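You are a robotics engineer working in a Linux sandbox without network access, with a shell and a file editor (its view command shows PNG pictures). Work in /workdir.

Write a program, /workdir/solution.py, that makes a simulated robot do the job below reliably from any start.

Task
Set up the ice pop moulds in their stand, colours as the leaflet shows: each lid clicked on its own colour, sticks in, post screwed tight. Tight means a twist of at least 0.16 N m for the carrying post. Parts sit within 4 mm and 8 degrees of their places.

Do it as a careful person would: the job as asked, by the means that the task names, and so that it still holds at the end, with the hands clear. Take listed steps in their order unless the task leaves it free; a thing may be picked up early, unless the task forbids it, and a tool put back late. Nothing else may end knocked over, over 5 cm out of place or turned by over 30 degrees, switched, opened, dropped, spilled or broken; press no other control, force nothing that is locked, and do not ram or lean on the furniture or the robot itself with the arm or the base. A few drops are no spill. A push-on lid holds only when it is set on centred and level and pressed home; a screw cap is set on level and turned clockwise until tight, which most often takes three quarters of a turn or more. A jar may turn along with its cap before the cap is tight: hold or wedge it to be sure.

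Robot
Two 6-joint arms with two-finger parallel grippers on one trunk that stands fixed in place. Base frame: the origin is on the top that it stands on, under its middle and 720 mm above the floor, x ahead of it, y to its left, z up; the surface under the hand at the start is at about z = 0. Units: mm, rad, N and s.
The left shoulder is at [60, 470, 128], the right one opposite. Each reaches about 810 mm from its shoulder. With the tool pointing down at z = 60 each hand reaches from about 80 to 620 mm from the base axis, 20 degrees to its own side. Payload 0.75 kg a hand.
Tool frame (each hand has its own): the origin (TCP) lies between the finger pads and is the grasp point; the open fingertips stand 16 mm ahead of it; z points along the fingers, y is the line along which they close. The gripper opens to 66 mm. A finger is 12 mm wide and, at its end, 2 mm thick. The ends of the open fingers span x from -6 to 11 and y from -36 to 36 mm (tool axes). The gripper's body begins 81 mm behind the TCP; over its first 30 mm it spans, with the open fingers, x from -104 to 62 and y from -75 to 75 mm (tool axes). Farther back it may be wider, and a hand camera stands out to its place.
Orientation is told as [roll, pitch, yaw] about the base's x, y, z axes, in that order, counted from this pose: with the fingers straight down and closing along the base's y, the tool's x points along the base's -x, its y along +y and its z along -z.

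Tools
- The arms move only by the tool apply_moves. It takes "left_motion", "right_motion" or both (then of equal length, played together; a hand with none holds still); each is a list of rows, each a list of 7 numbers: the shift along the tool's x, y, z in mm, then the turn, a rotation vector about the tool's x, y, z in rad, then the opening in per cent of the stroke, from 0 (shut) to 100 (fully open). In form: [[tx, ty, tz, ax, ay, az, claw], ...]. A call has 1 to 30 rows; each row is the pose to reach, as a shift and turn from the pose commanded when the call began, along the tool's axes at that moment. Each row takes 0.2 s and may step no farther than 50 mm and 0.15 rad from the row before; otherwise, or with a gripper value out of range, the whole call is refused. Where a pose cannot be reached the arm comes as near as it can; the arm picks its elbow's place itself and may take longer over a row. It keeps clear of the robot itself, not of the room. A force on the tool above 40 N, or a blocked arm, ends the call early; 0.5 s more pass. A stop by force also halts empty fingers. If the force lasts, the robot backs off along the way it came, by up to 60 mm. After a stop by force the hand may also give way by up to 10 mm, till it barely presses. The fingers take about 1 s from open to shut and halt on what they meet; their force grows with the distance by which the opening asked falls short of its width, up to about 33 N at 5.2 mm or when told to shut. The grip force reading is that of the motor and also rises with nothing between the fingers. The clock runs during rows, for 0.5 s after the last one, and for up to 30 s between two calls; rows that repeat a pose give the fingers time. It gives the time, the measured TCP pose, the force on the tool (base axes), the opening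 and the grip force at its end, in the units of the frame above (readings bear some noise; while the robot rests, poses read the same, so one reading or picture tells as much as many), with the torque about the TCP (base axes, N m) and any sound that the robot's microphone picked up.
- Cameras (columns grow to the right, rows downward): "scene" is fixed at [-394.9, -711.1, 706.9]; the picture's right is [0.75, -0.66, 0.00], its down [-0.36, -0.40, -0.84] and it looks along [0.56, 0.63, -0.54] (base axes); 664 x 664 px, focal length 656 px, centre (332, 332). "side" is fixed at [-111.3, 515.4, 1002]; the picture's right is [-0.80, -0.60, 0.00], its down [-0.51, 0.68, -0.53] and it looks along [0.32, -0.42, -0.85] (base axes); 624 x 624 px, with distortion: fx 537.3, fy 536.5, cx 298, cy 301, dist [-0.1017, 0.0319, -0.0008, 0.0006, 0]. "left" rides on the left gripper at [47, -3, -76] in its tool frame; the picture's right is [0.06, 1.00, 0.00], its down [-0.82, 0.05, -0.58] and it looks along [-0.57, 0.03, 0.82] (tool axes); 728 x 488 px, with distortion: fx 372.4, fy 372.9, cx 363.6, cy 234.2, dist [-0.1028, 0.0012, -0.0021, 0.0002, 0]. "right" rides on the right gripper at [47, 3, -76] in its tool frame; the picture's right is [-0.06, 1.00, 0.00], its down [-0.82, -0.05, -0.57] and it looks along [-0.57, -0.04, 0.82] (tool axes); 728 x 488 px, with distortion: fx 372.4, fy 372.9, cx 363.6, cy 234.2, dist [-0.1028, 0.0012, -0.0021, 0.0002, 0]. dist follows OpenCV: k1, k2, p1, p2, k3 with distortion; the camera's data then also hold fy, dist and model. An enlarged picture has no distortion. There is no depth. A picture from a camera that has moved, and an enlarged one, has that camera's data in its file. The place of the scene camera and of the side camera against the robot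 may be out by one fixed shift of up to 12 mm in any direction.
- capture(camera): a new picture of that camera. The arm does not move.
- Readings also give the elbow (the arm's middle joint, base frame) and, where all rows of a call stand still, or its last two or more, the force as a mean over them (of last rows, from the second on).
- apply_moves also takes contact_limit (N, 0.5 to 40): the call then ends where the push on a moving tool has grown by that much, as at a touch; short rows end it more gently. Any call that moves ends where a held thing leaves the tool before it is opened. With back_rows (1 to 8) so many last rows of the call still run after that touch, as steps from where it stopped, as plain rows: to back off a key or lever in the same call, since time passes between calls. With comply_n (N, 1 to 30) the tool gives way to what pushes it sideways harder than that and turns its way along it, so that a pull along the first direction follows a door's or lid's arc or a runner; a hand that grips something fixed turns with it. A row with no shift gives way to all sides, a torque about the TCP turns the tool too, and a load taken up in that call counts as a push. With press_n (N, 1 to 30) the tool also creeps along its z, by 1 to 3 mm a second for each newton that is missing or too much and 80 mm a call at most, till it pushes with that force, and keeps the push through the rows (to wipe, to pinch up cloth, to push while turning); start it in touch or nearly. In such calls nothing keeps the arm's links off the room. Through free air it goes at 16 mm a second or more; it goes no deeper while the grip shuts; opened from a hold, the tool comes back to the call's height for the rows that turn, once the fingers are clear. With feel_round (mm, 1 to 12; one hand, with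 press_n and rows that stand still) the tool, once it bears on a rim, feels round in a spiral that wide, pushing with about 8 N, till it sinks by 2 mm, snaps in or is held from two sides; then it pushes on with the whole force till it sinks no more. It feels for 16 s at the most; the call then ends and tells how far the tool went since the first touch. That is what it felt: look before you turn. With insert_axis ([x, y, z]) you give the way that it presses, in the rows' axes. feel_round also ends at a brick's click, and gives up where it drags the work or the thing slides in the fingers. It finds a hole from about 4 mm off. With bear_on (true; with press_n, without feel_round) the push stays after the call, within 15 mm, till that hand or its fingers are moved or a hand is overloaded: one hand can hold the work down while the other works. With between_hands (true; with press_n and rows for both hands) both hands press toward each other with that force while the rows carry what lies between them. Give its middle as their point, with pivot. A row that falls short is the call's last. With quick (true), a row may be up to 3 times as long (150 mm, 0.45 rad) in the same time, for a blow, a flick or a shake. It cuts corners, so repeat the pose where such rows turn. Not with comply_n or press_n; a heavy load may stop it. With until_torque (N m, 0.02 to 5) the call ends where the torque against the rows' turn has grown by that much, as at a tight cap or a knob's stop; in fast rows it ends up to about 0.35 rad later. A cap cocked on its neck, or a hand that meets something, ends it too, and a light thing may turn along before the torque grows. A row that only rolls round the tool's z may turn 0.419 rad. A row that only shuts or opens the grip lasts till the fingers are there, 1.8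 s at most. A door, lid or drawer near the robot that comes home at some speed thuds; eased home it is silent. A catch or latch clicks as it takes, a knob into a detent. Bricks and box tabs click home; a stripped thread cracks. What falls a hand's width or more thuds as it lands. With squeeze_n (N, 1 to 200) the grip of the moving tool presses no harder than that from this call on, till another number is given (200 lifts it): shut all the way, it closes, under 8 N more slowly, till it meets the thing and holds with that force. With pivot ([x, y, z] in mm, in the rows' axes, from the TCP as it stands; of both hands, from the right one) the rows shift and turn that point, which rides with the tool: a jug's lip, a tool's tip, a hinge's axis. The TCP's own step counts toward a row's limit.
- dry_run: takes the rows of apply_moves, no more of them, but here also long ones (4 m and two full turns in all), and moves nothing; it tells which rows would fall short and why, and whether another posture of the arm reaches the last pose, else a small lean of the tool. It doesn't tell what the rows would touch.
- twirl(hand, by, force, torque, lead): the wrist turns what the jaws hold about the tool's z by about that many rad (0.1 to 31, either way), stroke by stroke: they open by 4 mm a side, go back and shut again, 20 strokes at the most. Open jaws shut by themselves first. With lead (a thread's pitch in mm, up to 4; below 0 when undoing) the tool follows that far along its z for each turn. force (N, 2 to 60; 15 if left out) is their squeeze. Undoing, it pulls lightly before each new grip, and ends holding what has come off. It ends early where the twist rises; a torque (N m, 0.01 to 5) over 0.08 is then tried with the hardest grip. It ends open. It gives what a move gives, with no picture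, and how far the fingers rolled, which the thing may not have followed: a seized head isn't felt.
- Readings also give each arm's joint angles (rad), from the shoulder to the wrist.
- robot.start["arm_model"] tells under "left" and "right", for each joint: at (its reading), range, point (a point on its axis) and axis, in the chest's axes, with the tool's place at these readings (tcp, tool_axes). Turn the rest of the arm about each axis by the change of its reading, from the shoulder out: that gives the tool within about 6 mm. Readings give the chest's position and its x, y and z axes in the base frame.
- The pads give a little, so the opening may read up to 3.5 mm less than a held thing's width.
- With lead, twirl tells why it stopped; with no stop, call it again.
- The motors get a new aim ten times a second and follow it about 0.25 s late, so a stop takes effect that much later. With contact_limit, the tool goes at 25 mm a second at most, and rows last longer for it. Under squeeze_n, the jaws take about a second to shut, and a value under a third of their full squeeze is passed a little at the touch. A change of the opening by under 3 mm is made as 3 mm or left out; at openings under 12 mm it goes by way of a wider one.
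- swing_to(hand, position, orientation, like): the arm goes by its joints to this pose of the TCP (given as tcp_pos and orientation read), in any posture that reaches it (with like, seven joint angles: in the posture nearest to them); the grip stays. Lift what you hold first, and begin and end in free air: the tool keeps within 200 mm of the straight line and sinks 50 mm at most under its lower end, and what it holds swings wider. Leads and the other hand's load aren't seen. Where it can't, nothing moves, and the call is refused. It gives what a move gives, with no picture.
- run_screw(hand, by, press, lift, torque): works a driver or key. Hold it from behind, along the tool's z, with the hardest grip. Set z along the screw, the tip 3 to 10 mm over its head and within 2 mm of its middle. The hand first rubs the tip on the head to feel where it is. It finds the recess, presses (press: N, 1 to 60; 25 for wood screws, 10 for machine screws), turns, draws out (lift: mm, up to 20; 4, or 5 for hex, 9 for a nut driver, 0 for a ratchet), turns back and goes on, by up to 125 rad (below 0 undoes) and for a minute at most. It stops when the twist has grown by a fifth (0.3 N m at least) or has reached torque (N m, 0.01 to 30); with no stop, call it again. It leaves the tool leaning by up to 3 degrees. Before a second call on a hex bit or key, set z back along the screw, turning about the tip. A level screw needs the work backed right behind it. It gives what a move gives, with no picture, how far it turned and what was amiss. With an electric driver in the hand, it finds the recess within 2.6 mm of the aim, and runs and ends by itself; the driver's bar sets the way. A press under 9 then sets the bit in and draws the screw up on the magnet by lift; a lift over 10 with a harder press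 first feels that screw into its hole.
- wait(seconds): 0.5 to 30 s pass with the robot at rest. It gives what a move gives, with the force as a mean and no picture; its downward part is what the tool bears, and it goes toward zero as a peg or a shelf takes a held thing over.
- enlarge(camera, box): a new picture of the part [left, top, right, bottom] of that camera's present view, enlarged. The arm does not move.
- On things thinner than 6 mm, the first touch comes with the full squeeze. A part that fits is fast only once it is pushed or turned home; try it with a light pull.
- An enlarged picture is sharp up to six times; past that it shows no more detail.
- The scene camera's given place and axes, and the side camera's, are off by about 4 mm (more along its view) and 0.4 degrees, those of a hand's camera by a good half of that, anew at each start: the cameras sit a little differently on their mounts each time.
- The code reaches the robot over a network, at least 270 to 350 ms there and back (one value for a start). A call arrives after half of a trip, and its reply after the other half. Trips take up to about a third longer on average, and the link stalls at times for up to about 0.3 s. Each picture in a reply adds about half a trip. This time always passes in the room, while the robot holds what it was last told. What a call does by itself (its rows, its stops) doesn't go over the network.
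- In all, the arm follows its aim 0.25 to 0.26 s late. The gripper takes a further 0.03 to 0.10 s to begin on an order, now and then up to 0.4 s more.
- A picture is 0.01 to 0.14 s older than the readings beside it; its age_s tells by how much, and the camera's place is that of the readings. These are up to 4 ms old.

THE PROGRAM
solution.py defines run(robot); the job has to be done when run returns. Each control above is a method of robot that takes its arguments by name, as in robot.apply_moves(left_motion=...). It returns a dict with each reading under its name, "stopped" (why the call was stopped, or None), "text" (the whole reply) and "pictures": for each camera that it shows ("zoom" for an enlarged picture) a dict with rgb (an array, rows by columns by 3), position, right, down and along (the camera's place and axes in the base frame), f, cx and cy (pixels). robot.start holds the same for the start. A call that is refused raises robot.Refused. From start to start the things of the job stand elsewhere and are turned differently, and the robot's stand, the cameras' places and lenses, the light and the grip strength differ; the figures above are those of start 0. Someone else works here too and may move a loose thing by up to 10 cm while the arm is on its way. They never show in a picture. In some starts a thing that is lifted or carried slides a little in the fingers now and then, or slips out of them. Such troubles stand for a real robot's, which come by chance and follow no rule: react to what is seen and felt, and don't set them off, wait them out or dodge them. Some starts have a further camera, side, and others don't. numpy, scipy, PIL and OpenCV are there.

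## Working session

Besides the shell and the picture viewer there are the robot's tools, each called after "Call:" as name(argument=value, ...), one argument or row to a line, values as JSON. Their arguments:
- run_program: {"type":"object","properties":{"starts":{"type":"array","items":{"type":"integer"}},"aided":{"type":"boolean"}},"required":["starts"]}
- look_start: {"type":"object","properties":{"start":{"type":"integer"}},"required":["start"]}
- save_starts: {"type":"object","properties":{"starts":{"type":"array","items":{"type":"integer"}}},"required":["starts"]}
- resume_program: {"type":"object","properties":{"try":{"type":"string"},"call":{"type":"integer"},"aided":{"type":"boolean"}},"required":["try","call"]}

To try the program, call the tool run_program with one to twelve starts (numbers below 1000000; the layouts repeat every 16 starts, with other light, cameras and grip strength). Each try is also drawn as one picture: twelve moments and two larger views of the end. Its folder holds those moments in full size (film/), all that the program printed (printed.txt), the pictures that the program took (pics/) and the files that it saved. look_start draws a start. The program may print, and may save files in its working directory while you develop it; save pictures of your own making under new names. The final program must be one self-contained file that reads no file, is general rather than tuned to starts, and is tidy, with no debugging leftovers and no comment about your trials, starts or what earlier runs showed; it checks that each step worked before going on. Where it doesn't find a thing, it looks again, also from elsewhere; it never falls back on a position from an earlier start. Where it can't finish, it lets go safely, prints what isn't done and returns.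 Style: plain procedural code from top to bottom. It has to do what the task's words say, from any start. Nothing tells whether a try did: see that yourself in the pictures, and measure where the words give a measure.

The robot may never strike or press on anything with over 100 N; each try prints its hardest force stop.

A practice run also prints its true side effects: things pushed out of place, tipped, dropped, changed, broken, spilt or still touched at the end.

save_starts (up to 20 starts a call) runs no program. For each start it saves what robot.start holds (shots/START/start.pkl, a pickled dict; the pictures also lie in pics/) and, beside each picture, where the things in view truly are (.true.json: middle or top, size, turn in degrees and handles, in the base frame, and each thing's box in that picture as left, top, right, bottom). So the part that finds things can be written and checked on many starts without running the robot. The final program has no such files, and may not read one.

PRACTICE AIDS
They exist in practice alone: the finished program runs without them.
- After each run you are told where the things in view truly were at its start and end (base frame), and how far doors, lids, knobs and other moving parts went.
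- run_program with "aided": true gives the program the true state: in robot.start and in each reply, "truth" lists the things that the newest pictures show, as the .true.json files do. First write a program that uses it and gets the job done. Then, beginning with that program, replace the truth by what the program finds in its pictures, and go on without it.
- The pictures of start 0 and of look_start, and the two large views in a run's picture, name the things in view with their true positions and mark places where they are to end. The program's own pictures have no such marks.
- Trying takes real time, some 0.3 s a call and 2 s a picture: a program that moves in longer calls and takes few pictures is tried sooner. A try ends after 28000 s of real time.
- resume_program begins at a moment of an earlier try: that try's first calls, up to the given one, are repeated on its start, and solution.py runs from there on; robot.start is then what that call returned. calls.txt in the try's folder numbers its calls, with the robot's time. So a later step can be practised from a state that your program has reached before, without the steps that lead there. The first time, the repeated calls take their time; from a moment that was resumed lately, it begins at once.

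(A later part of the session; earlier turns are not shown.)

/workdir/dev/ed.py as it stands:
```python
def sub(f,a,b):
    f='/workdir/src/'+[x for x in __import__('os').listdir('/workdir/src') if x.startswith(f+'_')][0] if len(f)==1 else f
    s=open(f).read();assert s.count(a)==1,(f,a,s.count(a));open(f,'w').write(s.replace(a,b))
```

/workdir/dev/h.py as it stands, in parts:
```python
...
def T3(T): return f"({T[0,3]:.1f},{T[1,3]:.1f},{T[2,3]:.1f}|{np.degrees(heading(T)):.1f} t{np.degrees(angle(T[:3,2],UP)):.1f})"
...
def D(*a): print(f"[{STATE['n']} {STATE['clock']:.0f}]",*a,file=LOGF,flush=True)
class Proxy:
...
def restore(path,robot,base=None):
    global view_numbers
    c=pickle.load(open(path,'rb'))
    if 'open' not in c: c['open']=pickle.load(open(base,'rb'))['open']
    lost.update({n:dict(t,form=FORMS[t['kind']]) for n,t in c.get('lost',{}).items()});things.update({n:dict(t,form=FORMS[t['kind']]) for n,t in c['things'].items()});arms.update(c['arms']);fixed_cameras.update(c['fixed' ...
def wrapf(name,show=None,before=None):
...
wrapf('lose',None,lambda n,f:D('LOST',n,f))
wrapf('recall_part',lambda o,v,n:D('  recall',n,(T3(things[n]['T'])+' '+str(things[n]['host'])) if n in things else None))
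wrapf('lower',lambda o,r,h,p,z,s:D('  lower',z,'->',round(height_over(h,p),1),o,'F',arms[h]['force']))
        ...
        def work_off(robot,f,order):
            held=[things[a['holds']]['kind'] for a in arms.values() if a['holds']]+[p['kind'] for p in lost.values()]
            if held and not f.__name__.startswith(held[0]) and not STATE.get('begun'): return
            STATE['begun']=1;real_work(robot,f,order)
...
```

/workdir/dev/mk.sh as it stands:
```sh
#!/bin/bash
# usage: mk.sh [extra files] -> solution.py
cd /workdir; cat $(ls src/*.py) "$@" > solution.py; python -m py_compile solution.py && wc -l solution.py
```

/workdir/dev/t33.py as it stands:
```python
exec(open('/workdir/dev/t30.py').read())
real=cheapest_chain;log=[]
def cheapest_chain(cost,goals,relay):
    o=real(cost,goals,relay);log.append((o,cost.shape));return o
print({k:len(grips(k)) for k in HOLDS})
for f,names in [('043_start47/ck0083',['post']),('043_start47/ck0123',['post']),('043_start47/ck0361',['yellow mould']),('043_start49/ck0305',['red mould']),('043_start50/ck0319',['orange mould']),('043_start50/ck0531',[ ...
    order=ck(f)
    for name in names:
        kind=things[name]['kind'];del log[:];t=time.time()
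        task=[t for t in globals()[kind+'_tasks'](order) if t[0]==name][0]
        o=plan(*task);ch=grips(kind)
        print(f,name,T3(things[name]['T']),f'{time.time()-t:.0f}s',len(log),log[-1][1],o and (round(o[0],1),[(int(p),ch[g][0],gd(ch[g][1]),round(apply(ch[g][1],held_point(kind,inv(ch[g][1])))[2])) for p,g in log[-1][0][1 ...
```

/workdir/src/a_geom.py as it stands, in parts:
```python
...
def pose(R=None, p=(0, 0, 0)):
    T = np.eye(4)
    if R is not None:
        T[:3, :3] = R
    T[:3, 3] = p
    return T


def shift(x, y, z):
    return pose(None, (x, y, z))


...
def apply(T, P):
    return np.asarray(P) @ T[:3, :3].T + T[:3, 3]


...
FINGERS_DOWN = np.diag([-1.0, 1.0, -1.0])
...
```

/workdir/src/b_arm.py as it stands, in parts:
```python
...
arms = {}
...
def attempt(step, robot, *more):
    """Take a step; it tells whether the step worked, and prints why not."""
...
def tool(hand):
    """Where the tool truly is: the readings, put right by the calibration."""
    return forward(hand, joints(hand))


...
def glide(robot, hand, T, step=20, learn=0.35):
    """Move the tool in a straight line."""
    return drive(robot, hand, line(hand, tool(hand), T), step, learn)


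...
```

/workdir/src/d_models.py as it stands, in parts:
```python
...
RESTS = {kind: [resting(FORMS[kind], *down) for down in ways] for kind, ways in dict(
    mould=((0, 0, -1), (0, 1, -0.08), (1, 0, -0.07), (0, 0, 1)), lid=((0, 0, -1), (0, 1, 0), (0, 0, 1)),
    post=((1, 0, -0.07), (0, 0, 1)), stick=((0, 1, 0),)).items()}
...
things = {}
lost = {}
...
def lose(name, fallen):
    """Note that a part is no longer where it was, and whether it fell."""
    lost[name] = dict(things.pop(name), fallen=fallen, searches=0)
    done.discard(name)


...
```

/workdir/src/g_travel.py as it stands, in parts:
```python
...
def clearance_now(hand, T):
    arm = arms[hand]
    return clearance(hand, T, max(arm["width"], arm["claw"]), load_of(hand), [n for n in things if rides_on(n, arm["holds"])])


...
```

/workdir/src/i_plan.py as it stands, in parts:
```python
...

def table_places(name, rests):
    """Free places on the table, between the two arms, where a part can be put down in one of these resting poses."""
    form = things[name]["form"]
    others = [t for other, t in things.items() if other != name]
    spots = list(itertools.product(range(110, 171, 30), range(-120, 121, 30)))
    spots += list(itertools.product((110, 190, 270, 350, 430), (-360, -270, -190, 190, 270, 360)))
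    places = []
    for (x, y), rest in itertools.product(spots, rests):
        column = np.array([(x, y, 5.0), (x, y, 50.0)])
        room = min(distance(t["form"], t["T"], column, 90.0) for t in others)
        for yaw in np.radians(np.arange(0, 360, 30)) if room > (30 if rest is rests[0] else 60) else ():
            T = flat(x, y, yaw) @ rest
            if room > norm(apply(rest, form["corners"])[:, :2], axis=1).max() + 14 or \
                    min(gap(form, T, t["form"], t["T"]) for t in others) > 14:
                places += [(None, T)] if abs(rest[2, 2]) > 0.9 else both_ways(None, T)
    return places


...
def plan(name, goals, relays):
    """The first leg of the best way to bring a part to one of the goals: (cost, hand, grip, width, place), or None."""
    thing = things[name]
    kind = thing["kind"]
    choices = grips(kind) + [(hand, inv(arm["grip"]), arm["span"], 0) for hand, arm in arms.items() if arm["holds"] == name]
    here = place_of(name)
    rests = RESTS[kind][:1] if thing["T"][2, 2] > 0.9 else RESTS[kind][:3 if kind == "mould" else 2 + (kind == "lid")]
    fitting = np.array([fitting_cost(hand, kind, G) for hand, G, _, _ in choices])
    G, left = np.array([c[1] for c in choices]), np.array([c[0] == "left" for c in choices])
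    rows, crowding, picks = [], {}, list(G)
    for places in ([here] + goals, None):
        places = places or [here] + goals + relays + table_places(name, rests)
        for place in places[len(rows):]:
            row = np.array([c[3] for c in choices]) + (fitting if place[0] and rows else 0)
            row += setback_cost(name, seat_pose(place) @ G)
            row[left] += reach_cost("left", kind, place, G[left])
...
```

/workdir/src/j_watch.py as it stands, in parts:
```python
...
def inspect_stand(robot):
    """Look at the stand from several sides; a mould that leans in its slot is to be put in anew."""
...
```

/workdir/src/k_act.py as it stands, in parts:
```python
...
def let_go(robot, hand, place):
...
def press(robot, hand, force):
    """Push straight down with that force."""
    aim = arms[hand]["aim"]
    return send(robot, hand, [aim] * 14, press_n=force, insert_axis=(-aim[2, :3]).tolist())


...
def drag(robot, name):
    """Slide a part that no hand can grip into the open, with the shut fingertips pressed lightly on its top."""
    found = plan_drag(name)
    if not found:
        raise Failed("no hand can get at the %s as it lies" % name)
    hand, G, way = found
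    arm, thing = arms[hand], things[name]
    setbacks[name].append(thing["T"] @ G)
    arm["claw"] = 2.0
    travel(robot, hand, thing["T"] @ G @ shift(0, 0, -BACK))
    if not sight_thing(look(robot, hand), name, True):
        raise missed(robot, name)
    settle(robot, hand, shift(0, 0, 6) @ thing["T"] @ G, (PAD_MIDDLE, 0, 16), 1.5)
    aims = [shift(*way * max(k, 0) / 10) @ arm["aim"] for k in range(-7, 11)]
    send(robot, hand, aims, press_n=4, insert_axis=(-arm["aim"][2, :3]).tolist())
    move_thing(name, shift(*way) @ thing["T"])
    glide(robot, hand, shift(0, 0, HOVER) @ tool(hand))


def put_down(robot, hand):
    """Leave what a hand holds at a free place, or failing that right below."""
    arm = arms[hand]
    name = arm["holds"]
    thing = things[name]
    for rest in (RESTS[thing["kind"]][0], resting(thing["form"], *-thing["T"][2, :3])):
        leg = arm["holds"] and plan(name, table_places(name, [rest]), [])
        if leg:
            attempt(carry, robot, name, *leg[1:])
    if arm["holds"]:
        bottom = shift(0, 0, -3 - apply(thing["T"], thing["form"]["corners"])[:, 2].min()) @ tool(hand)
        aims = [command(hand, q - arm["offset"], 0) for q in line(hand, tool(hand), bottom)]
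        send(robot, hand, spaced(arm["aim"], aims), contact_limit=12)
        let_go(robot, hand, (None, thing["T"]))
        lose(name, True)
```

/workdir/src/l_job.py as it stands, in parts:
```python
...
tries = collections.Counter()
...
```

```bash
cd /workdir && cat > /tmp/e8.py <<'EOF'
exec(open('/workdir/dev/ed.py').read())
sub('i','''    rests = RESTS[kind][:1] if thing["T"][2, 2] > 0.9 else RESTS[kind][:3 if kind == "mould" else 2 + (kind == "lid")]
''','')
sub('i','table_places(name, rests)\n        for','table_places(name, relay_rests(name))\n        for')
sub('i','''def cheapest_chain(''','''def relay_rests(name):
    """How a part may lie on its way. A post or stick that is not taken off the table is let go just over it, for the fingertips' sake."""
    kind, T = things[name]["kind"], things[name]["T"]
    if kind in ("mould", "lid"):
        return RESTS[kind][:1 if T[2, 2] > 0.9 else 3]
    lies_flat = abs(T[2, 2]) < 0.15 and T[2, 3] < 16
    return [shift(0, 0, 0 if lies_flat else 8) @ RESTS[kind][0]]


def cheapest_chain(''')
sub('k','''    aims = [shift(*way * max(k, 0) / 10) @ arm["aim"] for k in range(-7, 11)]
''','''    press(robot, hand, 5)
    aims = [shift(*way * max(k, 0) / 10) @ arm["aim"] for k in range(-7, 11)]
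''')
sub('k','press_n=4,','press_n=5,')
s=open('/workdir/src/k_act.py').read()
a=s.index('def put_down')
s=s[:a]+'''def put_down(robot, hand):
    """Leave what a hand holds at a free place: at rest if the grip allows, else just as it hangs, or failing that right below."""
    arm = arms[hand]
    name = arm["holds"]
    corners = things[name]["form"]["corners"]
    hanging = pose(FINGERS_DOWN) @ arm["grip"]
    for rests in (relay_rests(name), [shift(0, 0, 2 - min(apply(hanging, corners)[:, 2].min(), -17)) @ hanging]):
        leg = arm["holds"] and plan(name, table_places(name, rests), [])
        if leg:
            attempt(carry, robot, name, *leg[1:])
    if arm["holds"]:
        T = tool(hand)
        while clearance_now(hand, T) > 4 and apply(T @ arm["grip"], corners)[:, 2].min() > 4:
            T = shift(0, 0, -3) @ T
        glide(robot, hand, T, 10, 0)
        let_go(robot, hand, (None, things[name]["T"]))
        lose(name, True)


'''
open('/workdir/src/k_act.py','w').write(s)
EOF
python /tmp/e8.py; python dev/t33.py; cat > dev/exp15.py <<'EOF'
def real_run(robot):
    restore('/workdir/runs/043_start50/ck0531.pkl',robot);STATE['fits']=0;order=STATE['extra']['order'];lost.clear();tries.clear()
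    for f in (lid_tasks,mould_tasks,lid_tasks): work_off(robot,f,order)
    inspect_stand(robot)
wrapf('send',lambda o,r,h,a,**k:'press_n' in k and D('  pressed',T3(tool(h)),o[h+'_ft_force']),lambda r,h,a,**k:'press_n' in k and D('  from',T3(tool(h))))
EOF
dev/mk.sh dev/h.py dev/exp15.py; cat > dev/st.sh <<'EOF'
#!/bin/bash
grep -v -e CHECKPOINT -e settle -e 'load ' -e roll -e jaws -e 'post height' -e text -e 'torque grew' -e "stops so far" -e '  lean' -e ' fit ' -e '] pick$' -e '] line_up$' -e '] let_go$' -e '] find_again$' -e 'FAILED' -e 'enlarge' -e '  before' -e 'recall .* None$' /workdir/runs/$1/dev.txt | awk -F'[][ ]' -v a=${2:-0} -v b=${3:-99999} '$2>=a && $2<=b' | sed -e 's/^\[\([0-9]*\) [0-9]*\] */\1 /' | cut -c1-150
EOF
chmod +x dev/st.sh; sed -i "s/+' '+str(things\[n\]\['host'\]))/+' in '+str(things[n]['host'])+'.')/" dev/h.py; dev/mk.sh dev/h.py dev/exp15.py
```

```text
{'mould': 352, 'lid': 264, 'stick': 404, 'post': 80}
043_start47/ck0083 post (49.1,71.2,1.7|54.5 t84.8) 1s 11 (127, 80) (np.float64(2.7), [(4, 'right', 'y68', 68)])
043_start47/ck0123 post (349.9,153.0,8.7|-109.8 t86.5) 1s 18 (127, 80) None
043_start47/ck0361 yellow mould (413.6,29.3,7.7|-100.0 t85.7) 2s 16 (867, 352) (np.float64(8.3), [(83, 'left', 'x-90', 14), (2, 'right', 'x45', 86)])
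043_start49/ck0305 red mould (364.0,123.6,2.8|-67.8 t85.5) 2s 7 (803, 352) (np.float64(4.0), [(2, 'left', 'x57', 86)])
043_start50/ck0319 orange mould (368.6,128.2,7.7|-130.7 t85.8) 6s 140 (915, 352) (np.float64(10.6), [(369, 'left', 'x-70', 46), (2, 'left', 'x-16', 86)])
043_start50/ck0531 yellow lid (352.1,-230.6,19.3|141.9 t179.9) 19s 617 (1055, 264) (np.float64(14.5), [(744, 'right', 'x-146', 11), (553, 'right', 'x34', 13), (1, 'right', 'y0', 13)])
043_start50/ck0531 purple lid (60.1,-37.1,18.0|58.2 t178.8) 3s 41 (937, 264) None
043_start52/ck1135 stick 4 (179.5,-10.7,3.5|30.1 t90.1) 2s 23 (507, 404) (np.float64(12.2), [(5, 'left', 'x45', 102), (1, 'right', 'x10', 94)])
043_start52/ck1135 stick 5 (28.8,45.0,3.8|-89.0 t90.0) 21s 1119 (457, 404) (np.float64(25.8), [(93, 'left', 'x-90', 74), (5, 'left', 'x45', 102), (1, 'right', 'x10', 94)])
043_start49/ck1328 stick 1 (355.3,-246.3,3.2|-15.9 t90.2) 21s 1307 (693, 404) (np.float64(19.3), [(75, 'right', 'x-90', 94), (2, 'left', 'x45', 102)])
043_start49/ck1328 stick 4 (369.1,150.6,62.4|113.1 t90.0) 4s 75 (651, 404) None
043_start49/ck1328 stick 6 (135.6,-122.9,2.8|102.8 t90.1) 1s 31 (775, 404) (np.float64(10.9), [(12, 'right', 'x45', 102), (2, 'left', 'y-16', 94)])
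2494 solution.py
2494 solution.py
```

Call:
resume_program(
  try="043_start50",
  call=531,
)

```text
start 50: the program ran to its end; ended at 2763 s after 512 calls; force stops 1, the hardest at 40 N; side effects: none; picture: runs/045_start50/film.png
truly, at the start (base frame, mm): red mould middle [395.0, 516.0, 44.0], turned -53.0 degrees; pop stick middle [96.0, -141.0, 61.0], turned -78.0 degrees; orange mould middle [433.0, 239.0, 44.0], turned 59.0 degrees; pop stick middle [105.0, -185.0, 61.0], turned -78.0 degrees; yellow mould middle [409.0, 148.0, 44.0], turned -53.0 degrees; pop stick middle [114.0, -229.0, 61.0], turned -78.0 degrees; green mould middle [431.0, 346.0, 44.0], turned -107.0 degrees; pop stick middle [52.0, -150.0, 61.0], turned -78.0 degrees; blue mould middle [99.0, 238.0, 44.0], turned 123.0 degrees; pop stick middle [62.0, -194.0, 61.0], turned -78.0 degrees; purple mould middle [181.0, 364.0, 44.0], turned -114.0 degrees; pop stick middle [71.0, -238.0, 61.0], turned -78.0 degrees; red lid middle [533.0, -326.0, 9.0], turned 54.0 degrees; orange lid middle [163.0, -352.0, 9.0], turned 111.0 degrees; yellow lid middle [335.0, -317.0, 9.0], turned 87.0 degrees; green lid middle [404.0, 33.0, 9.0], turned 164.0 degrees
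truly, at the end (base frame, mm): red mould middle [316.0, 154.0, 52.0], turned -90.0 degrees; pop stick middle [96.0, -141.0, 61.0], turned -78.0 degrees; orange mould middle [315.0, 69.0, 52.0], turned -90.0 degrees; pop stick middle [105.0, -185.0, 61.0], turned -78.0 degrees; yellow mould middle [316.0, -15.0, 52.0], turned -90.0 degrees; pop stick middle [114.0, -229.0, 61.0], turned -78.0 degrees; green mould middle [235.0, 154.0, 52.0], turned 90.0 degrees; pop stick middle [52.0, -150.0, 61.0], turned -78.0 degrees; blue mould middle [235.0, 69.0, 52.0], turned 90.0 degrees; pop stick middle [62.0, -194.0, 61.0], turned -78.0 degrees; purple mould middle [325.0, -228.0, 13.0], turned -150.0 degrees; pop stick middle [71.0, -238.0, 61.0], turned -78.0 degrees; red lid middle [316.0, 154.0, 98.0], turned -91.0 degrees; orange lid middle [315.0, 69.0, 98.0], turned -90.0 degrees; yellow lid middle [316.0, -15.0, 98.0], turned 89.0 degrees; green lid middle [235.0, 154.0, 98.0], turned -90.0 degrees
```

```bash
cd /workdir && ls runs | tail -5 && dev/st.sh 045_start50 | head -150
```

```text
043_start49
043_start50
043_start52
044_start47
045_start50
531 plan yellow lid (352.1,-230.6,19.3|141.9 t179.9) 14.5 right x-146 None (350.0,-368.5,15.4|-180.0 t90.6)
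553 lower -1 -> 0.2 True F [2.5 0.8 0.7]
556 plan yellow lid (351.4,-367.6,16.4|179.4 t91.9) 4.8 right x-57 None (170.0,-120.0,0.0|-120.0 t0.0)
575 lower -1 -> -1.7 True F [-0.2  0.2 -2.6]
578 plan yellow lid (172.7,-120.1,-1.5|-117.7 t0.9) 0.5 right y0 yellow mould (320.1,-16.0,88.1|89.7 t1.1)
598 lower 1 -> 3.2 True F [2.2 5.9 3.4]
598 from (318.6,-15.7,116.2|89.4 t179.7)
599 !! apply_moves None {'heard': 'snap'}
600 pressed (319.9,-15.9,112.2|89.3 t177.0) [3.4, 4.9, 27.5]
600 press 22 (319.9,-15.9,112.2|89.3 t177.0) F [3.4, 4.9, 27.5]
603 DRAG purple lid (60.1,-37.1,18.0|58.2 t178.8) ('left', array([-0.21,  0.21, -0.96]), array([55., 23.,  0.]))
612 from (64.7,-41.0,37.7|-134.6 t162.9)
614 pressed (64.8,-43.2,31.6|-134.5 t163.7) [1.6, -13.6, 9.9]
614 press 5 (64.8,-43.2,31.6|-134.5 t163.7) F [1.6, -13.6, 9.9]
614 from (64.8,-43.2,31.6|-134.5 t163.7)
616 pressed (111.7,-25.9,31.3|-134.9 t164.5) [0.9, -23.4, 10.8]
617 LOST purple lid True
627 recall purple lid (235.3,-13.7,112.8|90.3 t179.7) in None.
627 plan purple lid (235.3,-13.7,112.8|90.3 t179.7) 9.3 left x135 None (101.5,270.0,15.4|-90.0 t90.6)
634 LOST purple lid False
634 PRINT the purple lid is not where it was
642 recall purple lid (105.1,-24.9,-2.0|58.0 t0.3) in None.
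642 plan purple lid (105.1,-24.9,-2.0|58.0 t0.3) 1.4 left y0 purple mould (239.3,-13.6,89.0|-90.2 t1.2)
666 lower 1 -> 3.2 True F [-3.   9.4 -5. ]
666 from (241.0,-18.3,118.0|90.4 t172.6)
668 pressed (243.0,-22.4,112.7|90.1 t169.7) [3.7, -9.1, 28.6]
668 press 22 (243.0,-22.4,112.7|90.1 t169.7) F [3.7, -9.1, 28.6]
673 from (245.2,-24.8,127.6|90.1 t176.9)
675 pressed (247.3,-26.9,127.3|90.1 t173.2) [4.6, -9.5, 32.1]
675 press 24 (247.3,-26.9,127.3|90.1 t173.2) F [4.6, -9.5, 32.1]
680 from (245.7,-23.1,132.0|90.6 t177.0)
682 pressed (246.4,-25.7,120.7|90.6 t172.7) [4.0, -10.4, 34.7]
682 press 27 (246.4,-25.7,120.7|90.6 t172.7) F [4.0, -10.4, 34.7]
687 from (246.4,-28.7,130.9|90.6 t176.9)
689 pressed (246.8,-30.1,120.6|90.6 t172.8) [3.2, -9.9, 34.2]
689 press 27 (246.8,-30.1,120.6|90.6 t172.8) F [3.2, -9.9, 34.2]
695 from (246.1,-24.9,131.2|90.4 t177.3)
697 pressed (247.5,-28.0,120.5|90.4 t172.4) [4.8, -9.1, 38.1]
697 press 30 (247.5,-28.0,120.5|90.4 t172.4) F [4.8, -9.1, 38.1]
699 PRINT the purple lid did not click
699 plan purple lid (245.6,-20.6,93.3|-89.5 t0.2) 0.9 left y0 purple mould (245.6,-20.6,93.3|-89.5 t0.2)
714 lower 1 -> 4.2 True F [  3.7 -11.    5.8]
714 from (238.8,-16.4,117.7|89.6 t175.7)
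716 pressed (239.8,-19.7,114.0|89.5 t172.5) [3.8, -6.4, 27.2]
716 press 22 (239.8,-19.7,114.0|89.5 t172.5) F [3.8, -6.4, 27.2]
722 from (240.1,-24.7,129.5|89.3 t176.7)
724 pressed (240.0,-27.6,120.5|89.3 t172.6) [3.9, -8.4, 30.8]
724 press 24 (240.0,-27.6,120.5|89.3 t172.6) F [3.9, -8.4, 30.8]
729 from (239.8,-22.8,128.9|89.3 t176.6)
731 pressed (240.2,-25.9,120.5|89.2 t172.2) [3.3, -8.6, 33.5]
731 press 27 (240.2,-25.9,120.5|89.2 t172.2) F [3.3, -8.6, 33.5]
736 from (239.2,-28.3,130.5|89.5 t176.7)
738 pressed (240.1,-32.3,120.5|89.4 t172.3) [3.1, -10.0, 33.0]
738 press 27 (240.1,-32.3,120.5|89.4 t172.3) F [3.1, -10.0, 33.0]
742 from (240.1,-25.3,130.1|89.3 t176.7)
744 pressed (241.3,-30.1,120.7|89.2 t171.7) [2.6, -6.2, 37.8]
744 press 30 (241.3,-30.1,120.7|89.2 t171.7) F [2.6, -6.2, 37.8]
746 PRINT the purple lid did not click
746 plan purple lid (240.2,-19.1,91.6|-90.5 t0.8) 1.3 left x0 purple mould (240.2,-19.1,91.6|-90.5 t0.8)
761 lower 1 -> 2.0 True F [-2.4  7.2 -4.1]
761 from (238.6,-17.2,122.1|-0.1 t177.8)
763 pressed (240.4,-18.6,113.2|-0.0 t175.3) [3.0, -8.5, 27.7]
763 press 22 (240.4,-18.6,113.2|-0.0 t175.3) F [3.0, -8.5, 27.7]
770 from (241.4,-18.4,132.1|0.1 t178.5)
772 pressed (242.9,-20.8,127.7|0.1 t174.8) [3.3, -11.0, 31.3]
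772 press 24 (242.9,-20.8,127.7|0.1 t174.8) F [3.3, -11.0, 31.3]
777 from (243.3,-20.6,128.0|-0.3 t178.9)
779 pressed (245.4,-23.0,127.7|-0.3 t175.0) [3.6, -11.0, 34.9]
779 press 27 (245.4,-23.0,127.7|-0.3 t175.0) F [3.6, -11.0, 34.9]
783 from (238.0,-22.4,126.7|0.1 t179.0)
785 pressed (240.0,-24.6,127.2|0.2 t175.1) [2.8, -9.8, 35.5]
785 press 27 (240.0,-24.6,127.2|0.2 t175.1) F [2.8, -9.8, 35.5]
790 from (240.9,-26.2,129.6|-1.4 t177.6)
791 !! apply_moves stopped in row 12 (left hand): the force on the tool passed its limit at 40 N (the readings are from after the stop); the commanded
792 pressed (244.4,-27.5,128.5|-1.2 t174.2) [2.5, -7.0, 4.6]
792 press 30 (244.4,-27.5,128.5|-1.2 t174.2) F [2.5, -7.0, 4.6]
794 PRINT the purple lid did not click
794 plan purple lid (245.8,-27.2,94.4|-88.6 t1.6) 1.1 right y-5 purple mould (245.8,-27.2,94.4|-88.6 t1.6)
807 find_holder_again
812 inspect
824 PRINT the purple mould is not where it was
824 plan purple lid (261.7,-541.8,241.5|179.5 t8.1) 1.6 right y-8 purple mould (237.3,-15.5,87.8|-90.7 t1.0)
836 lower 1 -> 2.2 True F [1.4 0.7 0. ]
836 from (237.3,-13.4,119.1|-90.0 t171.8)
838 pressed (239.0,-9.6,115.2|-90.1 t168.6) [2.1, 4.7, 26.6]
838 press 22 (239.0,-9.6,115.2|-90.1 t168.6) F [2.1, 4.7, 26.6]
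843 from (237.8,-8.7,129.7|-90.3 t173.3)
845 pressed (238.6,-4.8,121.4|-90.0 t169.6) [2.8, 4.6, 29.5]
845 press 24 (238.6,-4.8,121.4|-90.0 t169.6) F [2.8, 4.6, 29.5]
849 from (237.8,-12.0,130.5|-90.0 t173.2)
851 pressed (238.6,-7.7,121.5|-90.0 t169.5) [1.2, 0.7, 31.0]
851 press 27 (238.6,-7.7,121.5|-90.0 t169.5) F [1.2, 0.7, 31.0]
856 from (231.6,-0.3,135.9|-91.2 t171.7)
858 pressed (233.3,5.7,121.6|-91.3 t167.4) [1.8, 4.9, 31.1]
858 press 27 (233.3,5.7,121.6|-91.3 t167.4) F [1.8, 4.9, 31.1]
862 from (231.2,-2.9,135.2|-91.1 t171.6)
864 pressed (232.2,2.6,121.8|-91.2 t166.9) [0.6, 2.4, 34.2]
864 press 30 (232.2,2.6,121.8|-91.2 t166.9) F [0.6, 2.4, 34.2]
866 PRINT the purple lid did not click
866 plan purple lid (231.5,-9.7,95.6|-91.3 t0.6) 1.3 left y5 purple mould (231.5,-9.7,95.6|-91.3 t0.6)
879 !! apply_moves stopped in row 5 (left hand): the held thing left the tool; the commanded pose is now the measured one {'stopped in row 5 (left han
880 LOST purple lid True
880 PRINT the purple lid slipped out of the fingers
884 !! apply_moves None {'heard': 'thud'}
890 recall purple lid (229.7,-15.2,105.4|89.5 t179.8) in None.
890 plan purple lid (229.7,-15.2,105.4|89.5 t179.8) 10.3 right x-146 None (354.2,-277.4,15.4|30.0 t90.6)
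910 lower -1 -> 0.5 True F [-8.9 -1.7  2.3]
913 plan orange mould (368.9,127.9,6.1|-130.1 t86.0) 6.0 left x-90 None (148.0,68.1,9.3|60.0 t85.7)
933 lower -1 -> -0.7 True F [0.  2.8 1. ]
936 plan orange mould (148.3,69.5,5.9|60.5 t84.1) 3.3 left x24 stand (320.9,69.8,-0.1|89.5 t0.0)
958 lower 37.0 -> 40.4 True F [-4.6  5.  -2.1]
959 lower 0 -> 0.8 True F [ 5.7 -6.1  0.8]
962 plan orange lid (163.2,-352.4,0.1|111.3 t0.3) 3.0 right x5 None (110.0,0.0,0.0|60.0 t0.0)
968 LOST purple lid False
985 lower -1 -> 0.6 True F [1.8 9.  1.5]
1002 recall purple lid (302.1,-539.1,0.6|0.3 t0.0) in None.
1002 plan orange lid (111.2,0.0,-1.7|59.2 t1.8) 1.0 left x-5 orange mould (319.5,70.3,89.4|-90.3 t0.1)
1023 lower 1 -> 1.5 True F [ 2.2 -3.1  0.6]
1023 from (317.9,69.7,114.2|-0.0 t173.0)
1024 !! apply_moves None {'heard': 'snap'}
1025 pressed (318.9,69.3,111.9|-0.1 t174.3) [4.7, -5.9, 27.9]
1025 press 22 (318.9,69.3,111.9|-0.1 t174.3) F [4.7, -5.9, 27.9]
1028 inspect
1043 END real 1266s {'robot': '(0.0,0.0,0.0|0.0 t0.0)', 'stand': '(279.1,69.5,-0.8|89.6 t0.5)', 'leaflet': '(484.9,155.2,0.0|0.7 t0.0)', 'block': '(87
```

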